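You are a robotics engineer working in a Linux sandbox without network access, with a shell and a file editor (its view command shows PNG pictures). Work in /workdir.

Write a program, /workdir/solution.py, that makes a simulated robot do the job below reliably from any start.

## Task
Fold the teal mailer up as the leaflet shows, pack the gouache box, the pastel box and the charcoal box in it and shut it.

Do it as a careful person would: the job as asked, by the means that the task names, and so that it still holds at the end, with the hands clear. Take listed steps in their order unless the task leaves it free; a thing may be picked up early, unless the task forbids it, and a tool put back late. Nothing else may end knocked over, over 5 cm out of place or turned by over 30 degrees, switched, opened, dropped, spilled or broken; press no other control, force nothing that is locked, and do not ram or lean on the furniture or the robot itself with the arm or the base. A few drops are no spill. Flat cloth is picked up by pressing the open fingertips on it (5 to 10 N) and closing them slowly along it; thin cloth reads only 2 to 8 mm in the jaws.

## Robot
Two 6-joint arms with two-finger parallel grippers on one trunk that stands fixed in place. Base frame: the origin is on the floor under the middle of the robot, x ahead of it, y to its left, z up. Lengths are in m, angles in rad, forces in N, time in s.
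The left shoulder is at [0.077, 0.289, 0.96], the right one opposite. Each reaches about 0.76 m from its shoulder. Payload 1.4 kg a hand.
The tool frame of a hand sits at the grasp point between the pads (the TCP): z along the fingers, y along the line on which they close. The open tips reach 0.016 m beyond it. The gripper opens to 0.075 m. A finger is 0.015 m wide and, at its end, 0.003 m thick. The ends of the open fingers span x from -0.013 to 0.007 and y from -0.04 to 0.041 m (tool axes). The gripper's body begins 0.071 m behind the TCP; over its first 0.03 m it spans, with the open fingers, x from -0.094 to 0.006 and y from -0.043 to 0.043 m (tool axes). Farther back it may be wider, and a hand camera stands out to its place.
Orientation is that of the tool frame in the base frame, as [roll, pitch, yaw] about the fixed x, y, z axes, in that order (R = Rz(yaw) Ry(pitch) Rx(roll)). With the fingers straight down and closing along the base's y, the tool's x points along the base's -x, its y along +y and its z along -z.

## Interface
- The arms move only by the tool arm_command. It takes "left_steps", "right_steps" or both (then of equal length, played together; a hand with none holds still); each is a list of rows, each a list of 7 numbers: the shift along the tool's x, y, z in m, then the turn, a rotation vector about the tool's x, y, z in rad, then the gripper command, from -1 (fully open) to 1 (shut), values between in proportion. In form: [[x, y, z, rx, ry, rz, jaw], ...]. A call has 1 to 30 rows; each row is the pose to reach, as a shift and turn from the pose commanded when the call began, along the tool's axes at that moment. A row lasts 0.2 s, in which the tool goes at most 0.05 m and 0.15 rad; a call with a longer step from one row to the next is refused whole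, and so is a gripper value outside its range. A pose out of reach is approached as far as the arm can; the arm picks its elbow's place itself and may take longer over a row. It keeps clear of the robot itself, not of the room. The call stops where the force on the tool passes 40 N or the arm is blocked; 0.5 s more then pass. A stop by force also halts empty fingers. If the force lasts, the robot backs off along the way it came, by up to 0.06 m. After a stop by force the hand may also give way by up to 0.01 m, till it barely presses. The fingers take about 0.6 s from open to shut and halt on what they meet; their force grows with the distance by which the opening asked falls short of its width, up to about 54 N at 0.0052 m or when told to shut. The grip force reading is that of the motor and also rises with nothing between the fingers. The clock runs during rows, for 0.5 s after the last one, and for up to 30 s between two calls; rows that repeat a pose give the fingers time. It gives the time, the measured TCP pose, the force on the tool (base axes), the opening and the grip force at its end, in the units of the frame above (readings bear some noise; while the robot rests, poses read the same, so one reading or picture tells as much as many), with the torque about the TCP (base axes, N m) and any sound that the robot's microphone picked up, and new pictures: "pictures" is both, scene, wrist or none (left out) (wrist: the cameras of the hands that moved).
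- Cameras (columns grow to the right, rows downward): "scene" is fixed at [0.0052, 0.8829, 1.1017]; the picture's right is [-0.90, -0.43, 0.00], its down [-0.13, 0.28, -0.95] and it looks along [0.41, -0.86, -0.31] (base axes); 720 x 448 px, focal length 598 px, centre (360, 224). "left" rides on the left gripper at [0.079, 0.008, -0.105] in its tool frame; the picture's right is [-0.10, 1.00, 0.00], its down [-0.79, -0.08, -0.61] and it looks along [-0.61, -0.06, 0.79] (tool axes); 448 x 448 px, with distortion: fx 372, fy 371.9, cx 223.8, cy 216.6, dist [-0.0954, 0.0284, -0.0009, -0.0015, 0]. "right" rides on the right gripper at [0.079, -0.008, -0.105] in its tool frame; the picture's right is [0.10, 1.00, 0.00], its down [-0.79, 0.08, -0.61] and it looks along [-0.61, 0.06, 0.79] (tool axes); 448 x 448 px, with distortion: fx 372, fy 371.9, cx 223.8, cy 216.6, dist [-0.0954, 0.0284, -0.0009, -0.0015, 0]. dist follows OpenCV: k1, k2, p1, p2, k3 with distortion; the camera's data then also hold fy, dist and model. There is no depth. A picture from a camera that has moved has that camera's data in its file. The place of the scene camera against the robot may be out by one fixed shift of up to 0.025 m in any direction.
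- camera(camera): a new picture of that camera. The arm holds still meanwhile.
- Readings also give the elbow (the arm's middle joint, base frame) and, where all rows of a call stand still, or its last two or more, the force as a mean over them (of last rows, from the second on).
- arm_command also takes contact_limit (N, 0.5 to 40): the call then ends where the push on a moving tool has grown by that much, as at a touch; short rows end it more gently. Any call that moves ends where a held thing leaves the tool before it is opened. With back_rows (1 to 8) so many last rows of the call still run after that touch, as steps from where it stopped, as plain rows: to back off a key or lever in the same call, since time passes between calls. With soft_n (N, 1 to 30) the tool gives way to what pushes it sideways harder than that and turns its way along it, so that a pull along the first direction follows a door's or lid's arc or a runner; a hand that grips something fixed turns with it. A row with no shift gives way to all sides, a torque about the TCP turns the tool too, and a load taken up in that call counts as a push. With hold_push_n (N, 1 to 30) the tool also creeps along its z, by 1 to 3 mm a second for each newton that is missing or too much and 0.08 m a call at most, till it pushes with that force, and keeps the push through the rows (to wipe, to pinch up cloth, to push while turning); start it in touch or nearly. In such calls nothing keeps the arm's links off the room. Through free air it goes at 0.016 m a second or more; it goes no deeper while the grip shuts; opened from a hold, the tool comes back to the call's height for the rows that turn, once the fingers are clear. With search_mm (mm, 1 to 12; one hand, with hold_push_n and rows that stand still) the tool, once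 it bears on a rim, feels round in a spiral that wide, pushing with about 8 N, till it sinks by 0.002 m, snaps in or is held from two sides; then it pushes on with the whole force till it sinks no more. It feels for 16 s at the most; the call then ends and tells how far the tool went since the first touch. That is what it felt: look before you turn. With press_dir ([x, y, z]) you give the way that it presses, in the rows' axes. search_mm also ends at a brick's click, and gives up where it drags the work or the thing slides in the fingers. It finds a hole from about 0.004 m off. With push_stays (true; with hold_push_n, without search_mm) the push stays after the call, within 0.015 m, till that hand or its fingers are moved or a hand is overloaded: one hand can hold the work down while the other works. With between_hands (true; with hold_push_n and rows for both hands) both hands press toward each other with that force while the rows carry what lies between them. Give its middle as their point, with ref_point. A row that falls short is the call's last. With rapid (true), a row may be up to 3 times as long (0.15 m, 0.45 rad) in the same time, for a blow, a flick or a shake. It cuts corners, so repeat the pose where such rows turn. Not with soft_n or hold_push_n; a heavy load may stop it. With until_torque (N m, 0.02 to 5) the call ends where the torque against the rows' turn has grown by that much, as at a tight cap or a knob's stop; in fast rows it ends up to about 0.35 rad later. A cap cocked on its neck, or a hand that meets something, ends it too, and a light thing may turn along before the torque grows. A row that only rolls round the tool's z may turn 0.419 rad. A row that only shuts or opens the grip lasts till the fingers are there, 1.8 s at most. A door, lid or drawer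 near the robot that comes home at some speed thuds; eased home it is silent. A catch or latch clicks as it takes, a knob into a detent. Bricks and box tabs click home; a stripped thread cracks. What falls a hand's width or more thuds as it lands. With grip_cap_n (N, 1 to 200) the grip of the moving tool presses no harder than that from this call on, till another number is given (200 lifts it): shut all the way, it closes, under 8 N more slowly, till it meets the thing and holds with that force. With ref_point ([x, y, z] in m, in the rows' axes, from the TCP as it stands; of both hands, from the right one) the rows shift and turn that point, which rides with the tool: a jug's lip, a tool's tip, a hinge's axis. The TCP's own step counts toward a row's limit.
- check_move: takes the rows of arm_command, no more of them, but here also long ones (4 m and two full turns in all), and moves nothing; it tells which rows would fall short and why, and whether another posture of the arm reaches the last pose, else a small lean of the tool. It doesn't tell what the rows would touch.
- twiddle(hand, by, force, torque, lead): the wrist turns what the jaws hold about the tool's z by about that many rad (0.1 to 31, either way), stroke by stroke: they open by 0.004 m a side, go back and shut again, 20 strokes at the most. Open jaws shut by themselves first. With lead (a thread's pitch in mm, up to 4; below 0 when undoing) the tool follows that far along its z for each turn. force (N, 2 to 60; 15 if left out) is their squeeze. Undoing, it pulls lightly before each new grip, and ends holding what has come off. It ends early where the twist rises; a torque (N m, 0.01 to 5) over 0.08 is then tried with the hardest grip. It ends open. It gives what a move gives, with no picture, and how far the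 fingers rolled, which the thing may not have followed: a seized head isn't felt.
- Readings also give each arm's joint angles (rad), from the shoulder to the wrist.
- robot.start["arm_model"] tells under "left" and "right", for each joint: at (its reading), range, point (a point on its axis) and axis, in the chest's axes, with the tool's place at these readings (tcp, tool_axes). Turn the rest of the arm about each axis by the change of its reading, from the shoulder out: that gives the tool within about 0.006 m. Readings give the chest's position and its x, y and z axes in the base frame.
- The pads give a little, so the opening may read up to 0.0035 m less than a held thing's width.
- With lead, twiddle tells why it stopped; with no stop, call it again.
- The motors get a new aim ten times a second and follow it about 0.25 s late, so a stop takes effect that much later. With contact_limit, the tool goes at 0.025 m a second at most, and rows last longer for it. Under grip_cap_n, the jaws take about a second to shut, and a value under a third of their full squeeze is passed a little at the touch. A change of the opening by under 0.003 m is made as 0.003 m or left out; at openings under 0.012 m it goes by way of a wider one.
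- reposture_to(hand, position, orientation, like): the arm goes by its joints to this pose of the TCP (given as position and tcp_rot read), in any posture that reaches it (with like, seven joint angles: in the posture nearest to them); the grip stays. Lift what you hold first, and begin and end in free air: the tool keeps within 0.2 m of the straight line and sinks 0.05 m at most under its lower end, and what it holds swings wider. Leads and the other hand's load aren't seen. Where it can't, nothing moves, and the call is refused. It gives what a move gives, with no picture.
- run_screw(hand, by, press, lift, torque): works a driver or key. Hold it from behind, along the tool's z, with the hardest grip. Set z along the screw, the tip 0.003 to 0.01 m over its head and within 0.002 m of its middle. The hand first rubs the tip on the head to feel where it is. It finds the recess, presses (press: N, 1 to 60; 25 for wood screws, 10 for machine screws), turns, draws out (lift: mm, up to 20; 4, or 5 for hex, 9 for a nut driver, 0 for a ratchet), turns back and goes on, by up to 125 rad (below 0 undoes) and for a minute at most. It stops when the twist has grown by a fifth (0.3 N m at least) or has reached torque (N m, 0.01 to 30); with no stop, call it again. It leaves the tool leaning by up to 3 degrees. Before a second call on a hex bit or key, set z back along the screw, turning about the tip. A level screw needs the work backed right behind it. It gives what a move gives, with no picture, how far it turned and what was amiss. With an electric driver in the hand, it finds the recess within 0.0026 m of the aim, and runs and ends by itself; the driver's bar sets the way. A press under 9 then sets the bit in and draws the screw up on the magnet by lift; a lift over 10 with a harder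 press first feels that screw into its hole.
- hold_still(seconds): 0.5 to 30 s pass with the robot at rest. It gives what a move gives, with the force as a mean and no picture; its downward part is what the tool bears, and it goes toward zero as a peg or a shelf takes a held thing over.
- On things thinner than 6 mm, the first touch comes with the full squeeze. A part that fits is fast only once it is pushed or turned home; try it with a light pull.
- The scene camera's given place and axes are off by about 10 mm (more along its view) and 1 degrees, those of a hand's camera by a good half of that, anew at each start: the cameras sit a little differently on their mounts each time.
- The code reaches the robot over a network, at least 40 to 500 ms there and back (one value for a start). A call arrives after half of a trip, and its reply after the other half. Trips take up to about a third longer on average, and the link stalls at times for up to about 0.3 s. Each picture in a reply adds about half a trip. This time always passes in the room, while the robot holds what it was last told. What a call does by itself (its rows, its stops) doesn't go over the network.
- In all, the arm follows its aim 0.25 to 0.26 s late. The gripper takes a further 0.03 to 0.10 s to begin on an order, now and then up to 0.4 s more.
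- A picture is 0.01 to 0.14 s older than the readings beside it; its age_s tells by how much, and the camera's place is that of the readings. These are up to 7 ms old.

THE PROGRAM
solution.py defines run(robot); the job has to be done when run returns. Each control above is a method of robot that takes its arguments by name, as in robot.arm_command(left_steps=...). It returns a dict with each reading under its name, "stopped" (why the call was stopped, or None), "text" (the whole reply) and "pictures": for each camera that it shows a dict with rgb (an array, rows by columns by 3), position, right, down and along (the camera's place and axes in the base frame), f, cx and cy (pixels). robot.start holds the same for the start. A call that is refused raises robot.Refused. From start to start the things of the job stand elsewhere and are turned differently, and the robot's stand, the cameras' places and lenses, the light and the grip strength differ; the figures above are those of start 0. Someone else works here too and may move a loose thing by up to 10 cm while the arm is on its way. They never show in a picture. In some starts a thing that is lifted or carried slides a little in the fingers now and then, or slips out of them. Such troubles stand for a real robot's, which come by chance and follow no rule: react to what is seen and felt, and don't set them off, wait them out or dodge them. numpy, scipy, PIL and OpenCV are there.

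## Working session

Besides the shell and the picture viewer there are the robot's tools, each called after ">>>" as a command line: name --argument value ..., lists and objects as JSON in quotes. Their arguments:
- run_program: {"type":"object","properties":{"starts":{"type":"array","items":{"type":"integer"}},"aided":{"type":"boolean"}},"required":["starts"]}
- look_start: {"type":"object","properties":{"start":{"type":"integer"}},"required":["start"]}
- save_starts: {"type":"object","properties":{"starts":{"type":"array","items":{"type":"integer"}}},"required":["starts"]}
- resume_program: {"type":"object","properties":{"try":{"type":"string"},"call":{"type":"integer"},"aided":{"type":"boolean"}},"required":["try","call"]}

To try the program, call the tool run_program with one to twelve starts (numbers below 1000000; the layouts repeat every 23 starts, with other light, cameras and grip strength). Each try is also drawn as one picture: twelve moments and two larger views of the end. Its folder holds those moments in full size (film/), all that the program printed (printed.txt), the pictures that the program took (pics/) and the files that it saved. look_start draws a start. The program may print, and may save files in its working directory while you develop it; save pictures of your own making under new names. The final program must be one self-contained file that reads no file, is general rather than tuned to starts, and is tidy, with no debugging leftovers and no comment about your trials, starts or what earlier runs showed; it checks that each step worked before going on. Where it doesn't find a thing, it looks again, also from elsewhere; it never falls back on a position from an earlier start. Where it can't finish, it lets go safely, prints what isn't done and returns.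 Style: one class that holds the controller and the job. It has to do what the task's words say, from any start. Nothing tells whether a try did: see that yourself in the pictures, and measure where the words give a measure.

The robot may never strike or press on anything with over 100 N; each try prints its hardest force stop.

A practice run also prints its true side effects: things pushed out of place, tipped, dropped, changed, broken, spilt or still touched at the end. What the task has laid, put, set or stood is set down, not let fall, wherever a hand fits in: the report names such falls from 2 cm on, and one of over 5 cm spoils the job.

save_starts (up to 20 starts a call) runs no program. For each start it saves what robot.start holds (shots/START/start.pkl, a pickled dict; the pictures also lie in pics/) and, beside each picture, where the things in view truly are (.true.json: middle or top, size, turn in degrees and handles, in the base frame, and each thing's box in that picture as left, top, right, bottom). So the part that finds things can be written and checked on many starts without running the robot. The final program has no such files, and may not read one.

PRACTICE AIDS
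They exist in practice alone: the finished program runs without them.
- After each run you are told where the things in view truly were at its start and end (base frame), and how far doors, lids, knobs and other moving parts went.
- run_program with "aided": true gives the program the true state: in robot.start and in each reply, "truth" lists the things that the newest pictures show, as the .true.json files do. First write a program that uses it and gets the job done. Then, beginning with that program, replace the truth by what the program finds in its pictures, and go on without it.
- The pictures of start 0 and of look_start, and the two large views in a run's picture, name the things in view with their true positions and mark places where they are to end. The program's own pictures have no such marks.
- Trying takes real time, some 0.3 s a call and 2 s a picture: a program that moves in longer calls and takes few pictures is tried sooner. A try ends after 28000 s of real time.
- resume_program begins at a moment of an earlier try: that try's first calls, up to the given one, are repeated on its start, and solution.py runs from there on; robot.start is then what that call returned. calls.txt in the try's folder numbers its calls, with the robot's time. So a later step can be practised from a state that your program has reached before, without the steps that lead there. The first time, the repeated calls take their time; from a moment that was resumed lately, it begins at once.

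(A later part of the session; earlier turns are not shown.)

```bash
cd /workdir && cat fin/80_job.py fin/40_keys.py
```

```text
    # ------------------------------------------------------------ the job

    def withdraw(self):
        """Lets go of whatever is held, and takes both hands clear."""
        for hand in HANDS:
            try:
                self.let_go(hand)
                k = self.where(hand)
                if k.tip[2] < TABLE_Z + 0.1:
                    self.move(hand, k._replace(grip=False, width=min(k.width + 0.01, OPENING)), hold=1, grip_cap_n=200)
                    self.move(hand, shifted(self.aim[hand], *(30 * UP - 40 * k.R[:, 2])), speed=0.06)
            except RuntimeError:
                continue
        for hand in HANDS:
            try:
                self.park(hand)
            except RuntimeError:
                continue

    def until(self, what, done, step, tries=4):
        """Repeats a step till its result is seen."""
        if what in self.finished:
            return
        for _ in range(tries):
            if done():
                break
            try:
                step()
            except RuntimeError as trouble:
                print(f"{what}: {trouble}")
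                self.withdraw()
                self.doubt(0.01, 4, 5)
                self.look("right")
        if not done():
            raise RuntimeError(f"{what}: it does not come right")
        self.finished.append(what)

    def clear_table(self):
        if "clearing" in self.finished:
            return
        busy = swept(self.busy_points())
        try:
            self.until("clearing", lambda: not self.in_the_way(busy), lambda: self.clear_box(self.in_the_way(busy)[0], busy), 12)
        except RuntimeError:
            self.finished.append("clearing")
        self.parked = [self.block_of(name) for name in self.boxes if self.leeway_of(name, busy) > 0.004]

    def work_on_walls(self):
        if not self.has_room("walls") and self.angle("front") > 60:
            self.get_ready("walls", "right", "front wall")
            self.let_go("left")
            return
        pushes = [] if self.has_room("walls") else self.plan_pushes(self.places["walls"])
        if pushes:
            self.push(*pushes[0])
        elif self.angle("front") < EDGE_UP:
            self.pinch_up("front")
        elif self.angle("tuck") + 4 * self.angle("back") < EDGE_UP:
            self.pinch_up("tuck")
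        else:
            self.raise_walls()

    def ears_in(self, side, slack=0):
        return min(self.angle(f"{side} {end} ear") for end in ("front", "back")) > EAR_IN - slack

    def side_stands(self, side):
        return self.angle(f"{side} outer") > 78

    def work_on_side(self, side):
        for ears in {side, "left"} if self.angle(f"{side} outer") < 25 else ():
            if not self.ears_in(ears, 6):
                return self.fold_ears(ears)
        if side == "left":
            self.get_ready("left side", "left", "side wall")
        elif self.holds.get("left") != "back ear":
            self.get_ready("right side", "left", "front wall")
            self.take_hold("right", "back ear")
        self.let_go(side)
        if self.angle("lid") > -10 and side == "right":
            return self.lean_lid()
        if not self.side_stands(side):
            self.fold_side(side)
        elif not self.locked[side]:
            self.wipe_again(side)
        if self.side_stands(side):
            self.press_side(side)

    def work_on_packing(self, name):
        if not self.has_room("packing"):
            self.get_ready("packing", "left", "side wall")
        if self.holds:
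            for hand in HANDS:
                self.let_go(hand)
            self.park("left")
            self.look("right")
        self.parked = []
        self.pack(name)

    def do(self):
        self.clear_table()
        self.until("front and back walls", lambda: self.angle("front") > 70 and self.angle("back") > 55, self.work_on_walls, 24)
        for side in HANDS[::-1]:
            self.until(f"{side} ears", lambda: self.ears_in(side), lambda: self.fold_ears(side))
        for side in HANDS[::-1]:
            self.until(f"{side} side wall", lambda: self.side_stands(side) and self.locked[side], lambda: self.work_on_side(side), 8)
            self.fixed.update({f"{side} {name}": 90 for name in (*SIDE_WALL, "front ear", "back ear")})
        for name in BOXES:
            self.until(f"{name} box", lambda: name in self.packed, lambda: self.work_on_packing(name), 8)
        for side in HANDS:
            self.until(f"{side} wing", lambda: self.angle(f"{side} wing") > 84, lambda: self.fold_wing(side))
        self.until("tuck", lambda: self.angle("tuck") > 50 and self.angle("lid") > -12, self.fold_tuck)
        self.until("lid", lambda: self.angle("lid") > 80, self.shut)
        self.withdraw()

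# ---------------------------------------------------------------- how the hands fold
# Keys in the mailer's axes, from mm and degrees. Where there are two sides, they are those of the right one.

BENDING = 0.67  # the moment at which a crease yields, in N mm for each mm of its length
Path = namedtuple("Path", "come sweep leave")


def point_on(name, flat, angles):
    """Where a point of the flat blank is at these crease angles."""
    R, t = panel_frames(angles)[name]
    return R @ flat + t / MM


def inward(name, angles):
    """The normal of a panel's inner face."""
    return panel_frames(angles)[name][0][:, 2]


def touching(name, flat, angles, R, newtons):
    """The key at which the shut fingers push on the outer face of a panel."""
    Q, t = panel_frames(angles)[name]
    k = key(point_on(name, (*flat, 0), angles), R, force=Q[:, 2] * newtons)
    balls, radii = (k.tip + (BALLS[:55] - TIP) @ R.T - t) @ Q, BALL_RADII[:55]
    beside = np.maximum((balls[:, :2] @ BORDERS[name][0].T - BORDERS[name][1]).max(-1), 0)
    depth = np.where(beside < radii, balls[:, 2] + np.sqrt(np.maximum(radii ** 2 - beside ** 2, 0)), -1)
    return k._replace(tip=k.tip - Q[:, 2] * depth.max())


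def crease_pinch(name, z, roll, width, back=0, newtons=0, grip=False):
    """One fingertip behind the crease of the flat front wall or tuck, the other at its edge; rolling lifts the edge."""
    s, u, v = (1, -45, -57) if name == "front" else (-1, 0, 236)
    return key((u, v + s * back, z), hand_axes(0, 2, -s * roll), width, s, grip, -newtons * UP)


def base_hold(z, newtons=0):
    return key((-25, -5, z), hand_axes(0, 0, -45), force=-newtons * UP)


def front_wall_path():
    def at(v, z, roll=55, force=(0, 0, 0)):
        return key((28, v, z), hand_axes(0, 0, roll), force=force)

    sweep = [at(-109, 18, force=2 * inward("front", {"front": 25})), at(-99, 33, force=3 * inward("front", {"front": 40}))]
    for a in range(55, 161, 15):
        newtons = BENDING * 190 / 52 + a / 40
        sweep.append(at(*point_on("front", (0, -111, -1.5), {"front": a})[1:], force=newtons * inward("front", {"front": a})))
    return Path([at(-145, 45), at(-145, 12), at(-145, 4), at(-116, 5)], sweep,
                [at(-30, 45, 65), at(-62, 58), at(-110, 62), at(-130, 90)])


def back_wall_path():
    def at(v, z, roll=-55, width=0, force=(0, 0, 0)):
        return key((0, v, z), hand_axes(0, 0, roll), width, -1, force=force)

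    def on_wall(a, v=114, width=0, newtons=0):
        return at(*point_on("back", (0, v, -1.5), {"back": a})[1:], -55, width, newtons * inward("back", {"back": a}))

    come = [at(315, 60, -42), at(315, 12, -45), at(315, 5, -50), at(291, 6, -50),
            at(272, 46, -52), at(268, 48, width=45), at(118, 48, width=45)]
    sweep = [on_wall(a, v, width, BENDING * 190 / (v - 59) + more) for a, v, width, more in (
        (48, 120, 45, 1.5), (60, 116, 45, 1.5), (75, 114, 45, 1.5), (90, 114, 45, 1.5), (105, 114, 20, 1.5),
        (120, 114, 0, 1.5), (134, 114, 0, 1.5), (146, 114, 0, 2.5), (153, 114, 0, 3.5), (156, 114, 0, 4.5))]
    return Path(come, sweep, [*map(on_wall, (140, 125, 110, 90, 70)), at(130, 60), at(190, 60)])


def back_ear_path(back):
    sweep = [touching("right back ear", (132, 92), {"back": back + give, "right back ear": a},
                      hand_axes(90, lean, roll), (a > 0) * BENDING * 62 / 40)
             for a, give, lean, roll in ((-15, -3, 30, 50), (15, 3, 30, 50), (40, 8, 32, 48), (65, 8, 35, 45),
                                         (88, 3, 38, 40), (108, -3, 42, 33), (128, -8, 45, 24), (148, -12, 45, 14))]
    return Path([shifted(sweep[0], 45, 5, 25), sweep[0]], sweep[1:],
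                [shifted(sweep[6], 0, -5, 0), shifted(sweep[5], 0, -10, 5), shifted(sweep[4], 10, -15, 15),
                 shifted(sweep[3], 50, -35, 60)])


def front_ear_path():
    sweep = [touching("right front ear", (130, -94), {"front": 90, "right front ear": a}, hand_axes(90, 18, 20),
                      min(max(a / 16, 0), 1) * BENDING * 62 / 38) for a in (-35, 5, 35, 60, 85, 105, 130, 155)]
    return Path([shifted(sweep[0], 20, 0, 60), sweep[0]], sweep[1:],
                [*(shifted(k, 0, 0, 0) for k in sweep[6:3:-1]), shifted(sweep[3], 10, 5, 0), shifted(sweep[3], 40, 0, 70)])


def lid_lean_path():
    """Bends the lid back, so that the side walls pass its wings."""
    def at(a, off=0, newtons=0):
        angles = {"back": 91, "lid": a, "tuck": 8}
        return key(point_on("tuck", (-15, 268, 3 + off), angles), hand_axes(90, 45, 28), force=-newtons * inward("lid", angles))

    return Path([at(0, 40), at(0)], [at(-15, 0, 1.5), at(-33, 0, 2)], [at(-20), at(0, 40)])


def side_path(curled=False):
    """Raises the outer wall, and rolls the inner wall over it with the second finger; ends low astride both."""
    sweep = []
    for outer, top, inner, u, width, lean, roll in (
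            (20, 5, 5, 214, 0, 8, 55), (35, 8, 8, 214, 25, 8, 52), (50, 8, 8, 214, 45, 10, 50), (70, 8, 8, 214, 45, 14, 50),
            (88, 12, 10, 214, 45, 18, 48), (90, 20, 8, 196, 40, 19, 47), (90, 40, 6, 193, 40, 20, 46), (90, 65, 6, 193, 44, 22, 42),
            (90, 90, 8, 194, 46, 22, 33), (90, 100, 22, 200, 46, 22, 20), (90, 97, 43, 208, 44, 22, 10),
            (90, 97, 60, 214, 36, 22, 3)):
        angles = {"right outer": outer, "right top": top, "right inner": inner}
        force = inward("right inner", angles) * min(top / 16, 1) * BENDING * 111 / (u - 168)
        sweep.append(key(point_on("right inner", (u, -5, -1.5), angles), hand_axes(90, lean, roll), width, 1, force=force))
    sweep += [astride_side(22, 35, 84), astride_side(13, 37, 83)]
    if curled:
        return Path([shifted(sweep[6], u, 0, z) for u, z in ((65, 45), (45, 15), (10, 8))], sweep[7:], [])
    return Path([key((u, -5, z), hand_axes(90, 8, 55), 0, 1) for u, z in ((262, 45), (262, 10), (228, 11), (213, 17))], sweep, [])


def astride_side(z, width, u=94.5, grip=False):
    return key((u, -5, z), hand_axes(90, 22), width, grip=grip)


def on_side(z, newtons=0):
    """The flat of the fingers across the top of the side wall."""
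    return key((82, -4, z), hand_axes(90, 26, 55), force=-newtons * UP)


def wing_path(lid):
    sweep = [touching("right wing", (133, 188), {"back": 90, "lid": lid + give, "right wing": a},
                      hand_axes(90, lean, roll), (a > 0) * BENDING * 105 / 46)
             for a, give, lean, roll in ((-22, 0, 22, 52), (15, 7, 25, 50), (45, 8, 30, 48), (75, 4, 35, 45),
                                         (100, -2, 40, 40), (122, -6, 44, 32), (142, -9, 46, 24), (160, -11, 46, 18))]
    return Path([shifted(sweep[0], 50, 0, 20), sweep[0]], sweep[1:],
                [*(shifted(k, 0, 0, 0) for k in sweep[6:3:-1]), shifted(sweep[3], 10, 0, 0), shifted(sweep[3], 50, -10, 20)])


def tuck_path(lid, tuck):
    """Takes the tuck by its faces and bends it over, then brings the lid upright."""
    def at(lid, tuck, width, back=0, z=1.5):
        Q, t = panel_frames({"back": 90, "lid": lid, "tuck": tuck})["tuck"]
        along = unit((-1, -1, 0))
        return key(Q @ ((25, 275, z) - back * along) + t / MM, Q @ np.c_[np.cross(UP, along), UP, along], width,
                   grip=width == 3)

    aside = -35 * math.sin((45 - tuck) * DEG)
    come = [at(lid, 45, 70, 45, aside), at(lid, 45, 70, 0, aside), at(lid, 42, 40, 0, aside * 2 / 3),
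            at(lid, 42, 20, 0, aside / 6), at(lid, 42, 3)]
    return Path(come, [at(lid - 2, 75, 3), at(-30, 95, 3), at(-35, 114, 3)],
                [at(-28, 90, 3), at(-15, 66, 3), at(0, 62, 3), at(14, 60, 3), at(2, 60, 3), at(2, 60, 30), at(2, 60, 30, 50)])


def shutting_path(lid, tuck):
    """One finger on the lid and one on the tuck steer the tuck behind the front wall; then the first presses it home."""
    def astride(lid, tuck, roll, width=None, effort=1.0):
        angles = {"back": 90, "lid": lid, "tuck": tuck}
        on_tuck, corner = point_on("tuck", (0, 279, -0.5), angles), point_on("lid", (0, 241, -0.5), angles)
        across, normal = Rx(-roll * DEG)[:, 1], inward("lid", angles)
        width = width or (corner - on_tuck) @ normal / (across @ normal)
        force = effort * (2.6 * inward("tuck", angles) + 1.6 * (tuck > 90) * normal)
        return key(on_tuck + across * width / 2, hand_axes(180, 42, roll), width - 1, force=force)

    def on_lid(lid, roll, width, newtons, off=0):
        angles = {"back": 90, "lid": lid}
        return key(point_on("lid", (0, 205, -0.5 - off), angles), hand_axes(180, 42, roll), width, -1,
                   force=newtons * inward("lid", angles))

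    start = astride(lid, tuck, 15, 52, 0)
    sweep = [astride(6, 78, 15, 50, 0.5)] + [astride(*step) for step in (
        (12, 95, 15), (22, 110, 8), (36, 112, -5), (48, 112, -16), (56, 112, -24), (63, 112, -31), (71, 112, -36))]
    return Path([shifted(start, 0, 0, 25), start], sweep,
                [on_lid(72, -25, 47, 3), on_lid(74, -10, 52, 3), on_lid(80, 12, 50, 4), on_lid(87, 12, 50, 6),
                 on_lid(92, 12, 50, 9), on_lid(90, 12, 50, 0, 60)])


def in_tray(z, width, lean=15):
    return key((0, 2, z), hand_axes(180, lean), width, grip=True)


# Where a hand holds the mailer while the other one works on its right side: the key, and the wall that bears it.
HOLDS = {
    "front wall": (key((-55, -58, 40), hand_axes(0, 30), 3, grip=True), "front"),
    "front middle": (key((-10, -58, 38), hand_axes(0, 18), 3, grip=True), "front"),
    "front rim": (key((-52, -58, 46), hand_axes(0, 45), 3, grip=True), "front"),
    "back ear": (key((-95, 25, 35), hand_axes(90, 44), 3, grip=True), "back"),
    "side wall": (mirrored(astride_side(13, 10, grip=True)), "base"),
}


def for_side(side, keys):
    return list(keys) if side == "right" else [mirrored(k) for k in keys]


def both_sides(*names, angle=90):
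    return {f"{side} {name}": angle for side in HANDS for name in names}


SIDE_WALL = ("outer", "top", "inner")
WALLS_UP = {"front": 90, "back": 80, "tuck": 14}
EARS_IN = {**WALLS_UP, "back": 90, "lid": -21, **both_sides("front ear", "back ear")}
TRAY = {**EARS_IN, **both_sides(*SIDE_WALL)}
READY = {**TRAY, "lid": 0, "tuck": 64, **both_sides("wing")}

# A stage of the job: a handy place for the mailer, its shape, and the keys that the hands go through together.
Stage = namedtuple("Stage", "place shape moves")


def stages():
    def keys(*paths):
        return [k for path in paths for k in path.come[:2] + path.sweep[::-2] + path.leave[-1:]]

    def held(side, hold, work):
        k = HOLDS[hold][0]
        return [{OTHER[side]: for_side(side, [bearing_down(k, 15)]), side: for_side(side, work)},
                {OTHER[side]: for_side(side, [opened(shifted(k, 0, 0, 60), 40)])}]

    def pinches(name):
        return [crease_pinch(name, 3, roll, 68, newtons=24) for roll in (-3, 32)] + [crease_pinch(name, 40, -3, 75)]

    front, back, side = front_wall_path(), back_wall_path(), side_path()
    facing, ears = (0.44, 0.06, -90 * DEG), keys(back_ear_path(78), front_ear_path())
    sides = keys(side) + [astride_side(100, 30), on_side(70, 18)]
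    return {
        "walls": Stage((0.385, 0.05, 5 * DEG), {}, [
            {"right": pinches("front")}, {"left": pinches("tuck")}, {"left": [base_hold(3, 20)], "right": keys(front)},
            {"right": front.sweep[-1:], "left": keys(back) + back.come[2:]}, *held("right", "front wall", [])]),
        "right ears": Stage(facing, WALLS_UP, held("right", "front wall", ears)),
        "left ears": Stage(facing, WALLS_UP, held("left", "front wall", ears) + held("right", "back ear", [])),
        "right side": Stage(facing, EARS_IN, held("right", "back ear", sides + keys(lid_lean_path()))),
        "left side": Stage(facing, {**TRAY, "left outer": 0, "left top": 0, "left inner": 0}, held("left", "side wall", sides)),
        "packing": Stage(facing, TRAY, [{"right": [in_tray(7, 60), in_tray(110, 60)]}]),
        "left wing": Stage(facing, TRAY, held("left", "front rim", keys(wing_path(-21)))),
        "right wing": Stage(facing, TRAY, held("right", "front rim", keys(wing_path(-21)))),
        "tuck": Stage(facing, TRAY, held("right", "front rim", [k for part in tuck_path(-21, 14) for k in part[::2]])),
        "shutting": Stage((0.415, 0.02, -100 * DEG), READY, [{"right": keys(shutting_path(0, 64))}]),
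    }


STAGES = stages()
```

```bash
cd /workdir && cat fin/00_head.py fin/20_card.py fin/50_state.py fin/52_move.py
```

```text
"""Folds the teal mailer, packs the three boxes in it and shuts it.

Lengths are in metres and angles in radians, unless a name or a comment says otherwise.
"""
import math
import re
from collections import namedtuple
from types import SimpleNamespace

import cv2
import numpy as np
from scipy.linalg import block_diag
from scipy.spatial import cKDTree
from scipy.spatial.transform import Rotation

MM, DEG = 0.001, math.pi / 180
TABLE_Z = 0.74
HANDS = ("left", "right")
OTHER = {"left": "right", "right": "left"}
SIDE = {"left": 1.0, "right": -1.0}
UP = np.array([0.0, 0.0, 1.0])


class NoWay(RuntimeError):
    """An arm finds no free way to its aim."""


def Rx(a):
    c, s = math.cos(a), math.sin(a)
    return np.array([[1, 0, 0], [0, c, -s], [0, s, c]])


def Ry(a):
    c, s = math.cos(a), math.sin(a)
    return np.array([[c, 0, s], [0, 1, 0], [-s, 0, c]])


def Rz(a):
    c, s = math.cos(a), math.sin(a)
    return np.array([[c, -s, 0], [s, c, 0], [0, 0, 1]])


def turn(vector):
    vector = np.array(vector, float)
    return Rotation.from_rotvec(vector.reshape(-1, 3)).as_matrix().reshape(vector.shape + (3,))


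def turn_vector(R):
    return Rotation.from_matrix(R).as_rotvec()


def unit(v):
    v = np.asarray(v, float)
    return v / np.linalg.norm(v, axis=-1, keepdims=True)


def wrap(a):
    return (a + math.pi) % (2 * math.pi) - math.pi


def transposed(M):
    return np.swapaxes(M, -1, -2)


def least_gaps(a, a_radii, b, b_radii):
    """For each ball of a, the gap to the nearest ball of b."""
    squares = (a ** 2).sum(-1)[..., None] + (b ** 2).sum(-1)[..., None, :] - 2 * a @ transposed(b)
    return (np.sqrt(np.maximum(squares, 0)) - b_radii).min(-1) - a_radii


Block = namedtuple("Block", "centre axes half")


def block_gap(block, points):
    """How far points are from a block; less than zero within it."""
    d = np.abs((points - block.centre) @ block.axes) - block.half
    return np.linalg.norm(np.maximum(d, 0), axis=-1) + np.minimum(d.max(-1), 0)


# ---------------------------------------------------------------- the mailer
# The mailer's own axes: u along its length, v from the front wall to the lid, z up from the table.
# Its panels are given as they lie in the flat blank, in mm; the right half is mirrored for the left.

CARD = 3 * MM


def blank_panels():
    """Name -> (parent, point on the crease, crease axis, outline, which outline edges are cut)."""
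    def whole(half):
        return half + [(-u, v) for u, v in half[::-1]]

    panels = {
        "base": (None, (0, 0), (1, 0), whole([(98.4, -59), (98.4, 59)]), ""),
        "front": ("base", (0, -59), (-1, 0),
                  whole([(3, -114.9), (8, -118), (11, -125.5), (95, -125.5), (95, -59)]), "ccc...ccc."),
        "back": ("base", (0, 59), (1, 0), whole([(95, 59), (95, 126)]), ""),
        "lid": ("back", (0, 126), (1, 0), whole([(87, 126), (87, 241)]), ""),
        "tuck": ("lid", (0, 241), (1, 0),
                 whole([(82, 241), (82, 280), (80.5, 288), (76, 294.5), (69.5, 299), (62, 300.5)]), "c" * 11),
    }
    ear = [(95, 62), (146, 62), (149, 65), (149, 107.5), (123.5, 121.8), (95, 123.8)]
    sides = {
        "outer": ("base", 98.4, [(98.4, -60), (165.4, -60), (165.4, 60), (98.4, 60)], "c.c."),
        "top": ("outer", 165.4, [(165.4, -55.5), (172, -55.5), (172, 55.5), (165.4, 55.5)], "c.c."),
        "inner": ("top", 172, [(172, -55.5), (236.5, -53.5), (236.5, -43), (236.5, -18), (236.5, 18), (236.5, 43),
                               (236.5, 53.5), (172, 55.5)], "cc.c.cc."),
        "front ear": ("front", 95, [(u, -v) for u, v in ear[::-1]], "ccccc."),
        "back ear": ("back", 95, ear, "ccccc."),
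        "wing": ("lid", 87, [(87, 128), (100, 130.5), (110, 135), (120, 143), (130, 155), (144, 176), (144, 213),
                             (87, 233)], "ccccccc."),
    }
    for side, s in (("left", -1), ("right", 1)):
        for name, (parent, u, outline, cut) in sides.items():
            parent = parent if parent in panels else f"{side} {parent}"
            if s < 0:
                outline, cut = [(-a, b) for a, b in outline[::-1]], cut[-2::-1] + cut[-1]
            panels[f"{side} {name}"] = (parent, (s * u, 0), (0, -s), outline, cut)
    return {name: (parent, np.array([*at, 1.5]) * MM, np.array([*axis, 0.0]), np.array(outline) * MM, cut)
            for name, (parent, at, axis, outline, cut) in panels.items()}


PANELS = blank_panels()
CREASES = [name for name in PANELS if name != "base"]
SLOTS = [np.array([(94, 19), (89.3, 19), (89.3, 43), (94, 43)])[::su * sv] * (su * MM, sv * MM)
         for su in (1, -1) for sv in (1, -1)]


def panel_frames(angles):
    """Where the points of the flat blank go at crease angles (an array, or degrees by name): name -> (R, shift)."""
    if isinstance(angles, dict):
        angles = np.array([angles.get(name, 0.0) for name in CREASES]) * DEG
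    frames = {"base": (about(0, 0 * angles[..., 0]), 0 * angles[..., :3])}
    for k, name in enumerate(CREASES):
        parent, at, axis, _, _ = PANELS[name]
        R, t = frames[parent]
        Q = R @ about(int(axis[0] == 0), axis.sum() * angles[..., k])
        frames[name] = (Q, t + (R - Q) @ at)
    return frames


def panel_corners(angles):
    """The corners of all panels, one panel after the other, in the mailer's axes."""
    return np.concatenate([t[..., None, :] + np.insert(PANELS[name][3], 2, CARD / 2, 1) @ transposed(R)
                           for name, (R, t) in panel_frames(angles).items()], -2)


CORNER_ENDS = np.cumsum([len(panel[3]) for panel in PANELS.values()])[:-1]


def edge_samples(step=4 * MM):
    """Points along the cut edges and creases, their outward normals, the panel of each, and which are on a crease."""
    edges = [("base", slot[i], slot[(i + 1) % 4], False) for slot in SLOTS for i in (1, 3)]
    for name, (parent, at, axis, outline, cut) in PANELS.items():
        for i, (a, b) in enumerate(zip(outline, np.roll(outline, -1, 0))):
            crease = parent is not None and np.abs(np.cross(np.c_[[a, b], [at[2]] * 2] - at, axis)).max() < 1e-6
            if crease or cut[i:i + 1] == "c":
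                edges.append((name, a, b, crease))
    samples = []
    for name, a, b, crease in edges:
        count, along = max(1, int(np.linalg.norm(b - a) / step)), unit(b - a)
        samples += [([*(a + (b - a) * (k + 0.5) / count), CARD / 2], [along[1], -along[0], 0.0], name, crease)
                    for k in range(count)]
    return map(np.array, zip(*samples))


EDGE_POINTS, EDGE_NORMALS, EDGE_OWNERS, EDGE_CREASES = edge_samples()


def convex(outline):
    return cv2.convexHull(outline.astype(np.float32))[:, 0].astype(float)


def borders(polygon):
    """Outward normals and offsets of the sides of a convex polygon."""
    normals = unit((np.roll(polygon, -1, 0) - polygon)[:, ::-1] * (1, -1))
    return normals, (normals * polygon).sum(1)


BORDERS = {name: borders(convex(panel[3])) for name, panel in PANELS.items()}


def panel_gap(name, points):
    """How far points, given in a panel's flat axes, are from it."""
    normals, offsets = BORDERS[name]
    beside, off = (points[..., :2] @ normals.T - offsets).max(-1), np.abs(points[..., 2] - CARD / 2) - CARD / 2
    return np.hypot(np.maximum(beside, 0), np.maximum(off, 0)) + np.minimum(np.maximum(beside, off), 0)


def panel_hit(name, eye, points):
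    """At which share of the way to each point a look from the eye meets a panel; all in the panel's flat axes."""
    rise = points[:, 2] - eye[2]
    share = (CARD / 2 - eye[2]) / np.where(np.abs(rise) < 1e-9, 1e-9, rise)
    hit = eye[:2] + share[:, None] * (points[:, :2] - eye[:2])
    return np.where((share > 0) & (hit @ BORDERS[name][0].T < BORDERS[name][1] + 0.7 * MM).all(1), share, np.inf)


def rim(angles):
    """Points all round the mailer, in its axes; the first four are the corners of its base."""
    frames = panel_frames(angles)
    edges = [frames[name][0] @ point + frames[name][1] for name, point in zip(EDGE_OWNERS[::13], EDGE_POINTS[::13])]
    return np.r_[panel_corners(angles), edges]


def placed(places):
    """The mailer's origin and axes for places (x, y, turn) on the table."""
    places = np.asarray(places, float)
    return places * (1, 1, 0) + TABLE_Z * UP, about(2, places[..., 2])


def place_distance(a, b):
    return np.linalg.norm((np.asarray(a) - b) * (1, 1, 0.17), axis=-1)


# ---------------------------------------------------------------- the controller and the job

# What is known is one Kalman state: both arms' errors, the mailer's pose and its crease angles.
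ARM = {"left": slice(0, N_ERROR), "right": slice(N_ERROR, 2 * N_ERROR)}
POSE = slice(2 * N_ERROR, 2 * N_ERROR + 6)  # the mailer's x, y, lift, and its turns about x, y, z
PLACE = POSE.start + np.array([0, 1, 5])
ANGLE = {name: POSE.stop + i for i, name in enumerate(CREASES)}
N_STATE = POSE.stop + len(CREASES)
ANGLES = slice(POSE.stop, N_STATE)
SHOT_SPREAD = np.array([0.002] * 3 + [0.0006] * 3)  # the part of a camera's error that is new in each picture
LEVERS = np.r_[[2.0] * 3, [0.3] * 3, [0.06] * len(CREASES)]  # how much each part of the mailer's state matters
EAR_IN = 76  # degrees from which an ear does not hinder its side wall
BOX_LIKENESS = 0.62  # from which a box counts as seen
LEEWAY = 0.01  # that a box needs from the work
HOVER = 45  # mm over a box's place at which it is carried
EDGE_UP = 6  # degrees from which a finger gets under a flap
AMPLE = 0.025  # room that is not worth adding to
SURVEY = {  # places (mm), headings and leans from which the hands see the whole table
    "left": ((320, 300, 990, 100, -10), (400, 300, 1030, 40, 20), (240, 360, 1000, 0, 10), (260, 200, 990, 30, 15),
             (360, 200, 1000, -60, 10), (360, 100, 1030, -60, 20), (300, 100, 1000, -20, 35)),
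    "right": ((280, -200, 990, -100, -10), (320, -200, 990, -60, 20), (280, -360, 1010, 20, 10),
              (400, -200, 1030, 0, 20), (400, -100, 1030, 20, 20), (360, -200, 1000, 60, 10), (300, -20, 990, 60, 15)),
}


class MailerJob:
    def __init__(self, robot):
        self.robot, self.reply = robot, dict(robot.start)
        self.x = np.r_[ERROR_MEAN, ERROR_MEAN, np.zeros(N_STATE - POSE.start)]
        self.P = np.diag(np.r_[ERROR_SPREAD, ERROR_SPREAD, np.full(N_STATE - POSE.start, 1e-4)] ** 2)
        self.command, self.aim = {}, {}
        for hand in HANDS:
            self.settle(hand)
        self.room = {"unknown": Block(np.array([0.5, 0, 0.5]), np.eye(3), np.array([1, 1, 0.44]))}
        self.boxes, self.last_view, self.random = {}, {}, np.random.default_rng(1)
        self.places, self.holds, self.clicks = {}, {}, 0
        self.beneath, self.handled, self.parked, self.packed = {}, [], [], []
        self.finished, self.locked, self.presses, self.fixed = [], {}, {}, {}

    # ------------------------------------------------------------ what is known

    def assume(self, index, value, spread):
        self.x[index] = value
        self.P[index, :] = self.P[:, index] = 0
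        self.P[index, index] = np.square(spread)

    def doubt(self, shift, turn_degrees, creases=0.0):
        """Allows for the mailer having slid and turned, and for its creases having given way, by about so much."""
        spread = np.r_[shift, shift, 0, 0, 0, turn_degrees * DEG, np.full(len(CREASES), creases * DEG)]
        self.P[POSE.start:, POSE.start:] += np.diag(spread ** 2)

    def expect(self, angles, spread):
        for name, degrees in angles.items():
            self.assume(ANGLE[name], degrees * DEG, spread * DEG)

    def loose(self):
        """Where in the state the creases are whose angles are hardly known."""
        return [n for n in ANGLE.values() if self.P[n, n] > (6 * DEG) ** 2]

    def angle(self, name):
        return self.x[ANGLE[name]] / DEG

    def mailer(self, x=None):
        """The mailer's origin and axes in the base frame."""
        px, py, lift, roll, pitch, yaw = (self.x if x is None else x)[POSE]
        return np.array([px, py, TABLE_Z + lift]), turn((roll, pitch, 0)) @ Rz(yaw)

    def true_pose(self, hand, p, R):
        error = error_terms(hand, p, R) @ self.x[ARM[hand]]
        return p + error[3:], turn(error[:3]) @ R

    def pose_to_read(self, hand, p, R):
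        """The pose that a hand reads when it truly is at p, R."""
        read_p, read_R = p, R
        for _ in range(3):
            error = error_terms(hand, read_p, read_R) @ self.x[ARM[hand]]
            read_p, read_R = p - error[..., 3:], turn(-error[..., :3]) @ R
        return read_p, read_R

    def camera(self, view, x=None, shot=0.0):
        error = view.terms @ (self.x if x is None else x)[ARM[view.hand]] + shot
        return view.place + error[3:], turn(error[:3]) @ view.axes

    # ------------------------------------------------------------ moving the hands

    def call(self, control, **arguments):
        reply = getattr(self.robot, control)(**arguments)
        self.reply.update(reply)
        self.clicks += str(reply.get("heard", "")).count("click")
        return reply

    def wait(self, seconds):
        self.call("hold_still", seconds=seconds)

    def read(self, hand):
        R = Rotation.from_euler("xyz", self.reply[hand + "_tcp_rot"]).as_matrix()
        return np.array(self.reply[hand + "_position"]), R

    def width(self, hand):
        return self.reply[hand + "_gripper_width"]

    def where(self, hand):
        """The key at which a hand truly is."""
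        p, R = self.true_pose(hand, *self.read(hand))
        return Key(p + R @ TIP, R, self.width(hand), hand in self.aim and self.aim[hand].grip, np.zeros(3))

    def settle(self, hand):
        """Takes the place where a hand has come to rest as its aim."""
        self.command[hand], self.aim[hand] = self.read(hand), self.where(hand)

    def order(self, hand, k):
        """The pose to command for a key, and the joints' room there; soft joints are sent on by what its force bends."""
        p, R = self.pose_to_read(hand, k.tip - k.R @ TIP, k.R)
        q, room = solve_arm(hand, p, R)
        if k.force.any():
            points, axes, _, _ = chain(hand, q)
            torque = (np.cross(axes, (p + R @ TIP)[..., None, :] - points) * k.force[..., None, :]).sum(-1)
            p, R = chain(hand, q + torque / STIFFNESS)[2:]
            room = np.minimum(room, solve_arm(hand, p, R)[1])
        return p, R, room

    def orders(self, hand, keys):
        """Keys with their poses, led in from the pose now commanded in steps that the robot accepts."""
        rows, (p0, R0) = [], self.command[hand]
        for k in keys:
            p1, R1, _ = self.order(hand, k)
            spin = turn_vector(R0.T @ R1)
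            count = 1 + int(max(np.linalg.norm(p1 - p0) / 0.047, np.linalg.norm(spin) / 0.143))
            rows += [(k, p0 + (p1 - p0) * t, R0 @ turn(spin * t)) for t in np.arange(1, count + 1) / count]
            p0, R0 = p1, R1
        return rows

    def steps(self, hand, rows):
        """As many of the first rows as one call takes, in the form that the robot wants."""
        (p0, R0), steps = self.command[hand], []
        for k, p, R in rows[:30]:
            spin, jaw = turn_vector(R0.T @ R), 1.0 if k.grip else 1 - 2 * max(k.width, 1.1 * MM) / OPENING
            if np.linalg.norm(spin) > 1.6:
                break
            steps.append([*map(float, R0.T @ (p - p0)), *map(float, spin), max(float(jaw), -1.0)])
        return steps

    def play(self, hand, keys, **options):
        """Takes a hand through keys, one a row; where it cannot press so hard, it goes on with less force."""
        rows, restarts = self.orders(hand, keys), 0
        while rows:
            steps = self.steps(hand, rows)
            force, done = max(np.linalg.norm(k.force) for k, _, _ in rows[:len(steps)]), 0
            laden = self.aim[hand].grip and self.width(hand) > 0.02
            if any("fall short" in name for name in self.robot.check_move(**{hand + "_steps": steps})):
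                if force < 2:
                    raise NoWay(f"the {hand} hand cannot reach its aim")
                trouble, ease = "it cannot press there", 0.8
            else:
                trouble = self.call("arm_command", **{hand + "_steps": steps}, **options)["stopped"]
                self.aim[hand], self.command[hand] = rows[len(steps) - 1][0], rows[len(steps) - 1][1:]
                if not trouble:
                    rows = rows[len(steps):]
                    continue
                # The robot takes card that slides along a finger for a thing that is lost, and a hard push for a block.
                ease = float(not laden) if "held thing left" in trouble else 0.8 * (force > 9)
                done = int((re.findall(r"row (\d+)", trouble) or [1])[0]) - 1
                self.command = {h: self.read(h) for h in HANDS}
                if ease and self.aim[OTHER[hand]].force.any():
                    self.play(OTHER[hand], [self.aim[OTHER[hand]]])
            restarts += 1
            if not ease or restarts > 9:
                self.aim = {h: self.where(h) for h in HANDS}
                raise RuntimeError(f"the {hand} hand was stopped: {trouble}")
            rows = self.orders(hand, [k._replace(force=k.force * ease) for k, _, _ in rows[done:]])

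    def move(self, hand, *keys, speed=0.12, spin=0.55, hold=0, exact=False, **options):
        """Goes straight from key to key; with `exact`, it then makes up for what friction has left over."""
        a, rows = self.aim[hand], []
        for b in keys:
            twist = turn_vector(a.R.T @ b.R)
            seconds = max(np.linalg.norm(b.tip - a.tip) / speed, np.linalg.norm(twist) / spin,
                          np.linalg.norm(b.force - a.force) / 25, 0.01)
            count = math.ceil(5 * seconds)
            for t in np.arange(1, count + 1) / count:
                width = b.width if a.grip else a.width + (b.width - a.width) * t
                rows.append(Key(a.tip + (b.tip - a.tip) * t, a.R @ turn(twist * t), width, b.grip,
                                a.force + (b.force - a.force) * t))
            a = b
        self.play(hand, rows + rows[-1:] * hold, **options)
        miss = a.tip - self.where(hand).tip
        if exact and 2 * MM < np.linalg.norm(miss) < 10 * MM:
            self.move(hand, a._replace(tip=a.tip + miss), speed=0.05)

    def trace(self, hand, keys, speed=0.06):
        """Goes through keys against a load, adding the force that makes up for each step's lag."""
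        extra = np.zeros(3)
        for k in keys:
            self.move(hand, k._replace(force=k.force + extra), speed=speed)
            lag = k.tip - self.where(hand).tip
            extra = np.clip(extra + 0.7 * stiffness_at(hand, joints_at(hand, k)[0], k.tip) @ lag, -12, 12)

    def clearance(self, hand, q, opening, load=None):
        """How much room an arm, and a load that it holds (balls in tool axes), has at these postures."""
        balls, radii = body_balls(hand, q, opening), BODY_RADII
        gap = (block_gap(PLATFORM, balls) - radii)[..., :-3].min(-1) - 0.01
        if load is not None:
            p, R = chain(hand, q)[2:]
            balls = np.concatenate([balls, p[..., None, :] + load[:, :3] @ transposed(R)], -2)
            radii, gap = np.r_[radii, load[:, 3]], np.minimum(gap, self.on_table(p))
        gaps = balls[..., 2] - TABLE_Z - 0.02
        origin, axes = self.mailer()
        for name, (R, t) in panel_frames(self.x[ANGLES]).items():
            gaps = np.minimum(gaps, panel_gap(name, ((balls - origin) @ axes - t) @ R))
        for block in (*self.room.values(), *map(self.block_of, self.boxes)):
            gaps = np.minimum(gaps, block_gap(block, balls))
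        gaps = np.minimum(gaps, least_gaps(balls, 0.015, self.arm_balls(OTHER[hand])[12:], BODY_RADII[12:]))
        return np.minimum(gap, (gaps - radii).min(-1))

    def arm_balls(self, hand):
        k = self.where(hand)
        return body_balls(hand, joints_at(hand, k)[0], k.width)

    def route(self, hand, start, goal, opening, load):
        """Postures between which an arm goes straight, by its joints, through free air."""
        weight, ends = np.array([0.4, 0.4, 0.35, 0.25, 0.2, 0.1]), np.array([start, goal])
        tight = self.clearance(hand, ends, opening, load) - 0.003

        def apart(a, b):
            return np.linalg.norm((a - b) * weight, axis=-1)

        def free(a, b):
            path = np.linspace(a, b, 2 + int(apart(a, b) / 0.015))
            needed = np.minimum((tight + 0.15 * apart(path[:, None], ends)).min(1), 0.025)
            return (self.clearance(hand, path, opening, load) >= needed).all()

        way, trees, random = [start, goal], ([[start]], [[goal]]), np.random.default_rng(1)
        for n in range(0 if free(start, goal) else 900):
            tree, other = trees[n % 2], trees[1 - n % 2]
            q = tree[random.integers(len(tree))][-1]
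            q = q + random.normal(size=6) * 0.05 / weight + (other[0][0] - q) * random.uniform(0, 0.4)
            q = np.clip(q, Q_LOW + 0.15, Q_HIGH - 0.15)
            near, far = (min(branches, key=lambda branch: apart(branch[-1], q)) for branches in (tree, other))
            if free(near[-1], q):
                tree.append(near + [q])
                if free(far[-1], q):
                    way = (tree[-1] + far[::-1])[::1 - 2 * (n % 2)]
                    break
            if n == 899:
                raise NoWay(f"the {hand} hand finds no free way")
        short, i = [start], 0
        while i < len(way) - 1:
            i = next(j for j in range(len(way) - 1, i, -1) if j == i + 1 or free(way[i], way[j]))
            short.append(way[i])
        return short

    def travel(self, hand, goal, load=None):
        """Takes a hand to a key by a free way."""
        now = self.aim[hand]
        way = self.route(hand, joints_at(hand, now)[0], joints_at(hand, goal)[0], max(goal.width, now.width), load)
        rows = []
        for a, b in zip(way, way[1:]):
            p, R = chain(hand, np.linspace(a, b, 21))[2:]
            spins = turn_vector(transposed(R[:-1]) @ R[1:])
            count = 1 + int(20 * max(np.linalg.norm(np.diff(p, axis=0), axis=1).max() / 0.035,
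                                     np.linalg.norm(spins, axis=1).max() / 0.125))
            places = zip(*chain(hand, np.linspace(a, b, count + 1)[1:])[2:])
            rows += [goal._replace(tip=p + R @ TIP, R=R) for p, R in places]
        self.play(hand, rows)

    def park(self, hand):
        rest = key((250, 300 * SIDE[hand], 990), hand_axes(0, 10), 75)
        if np.linalg.norm(self.aim[hand].tip - rest.tip) > 0.01:
            self.travel(hand, rest)
```

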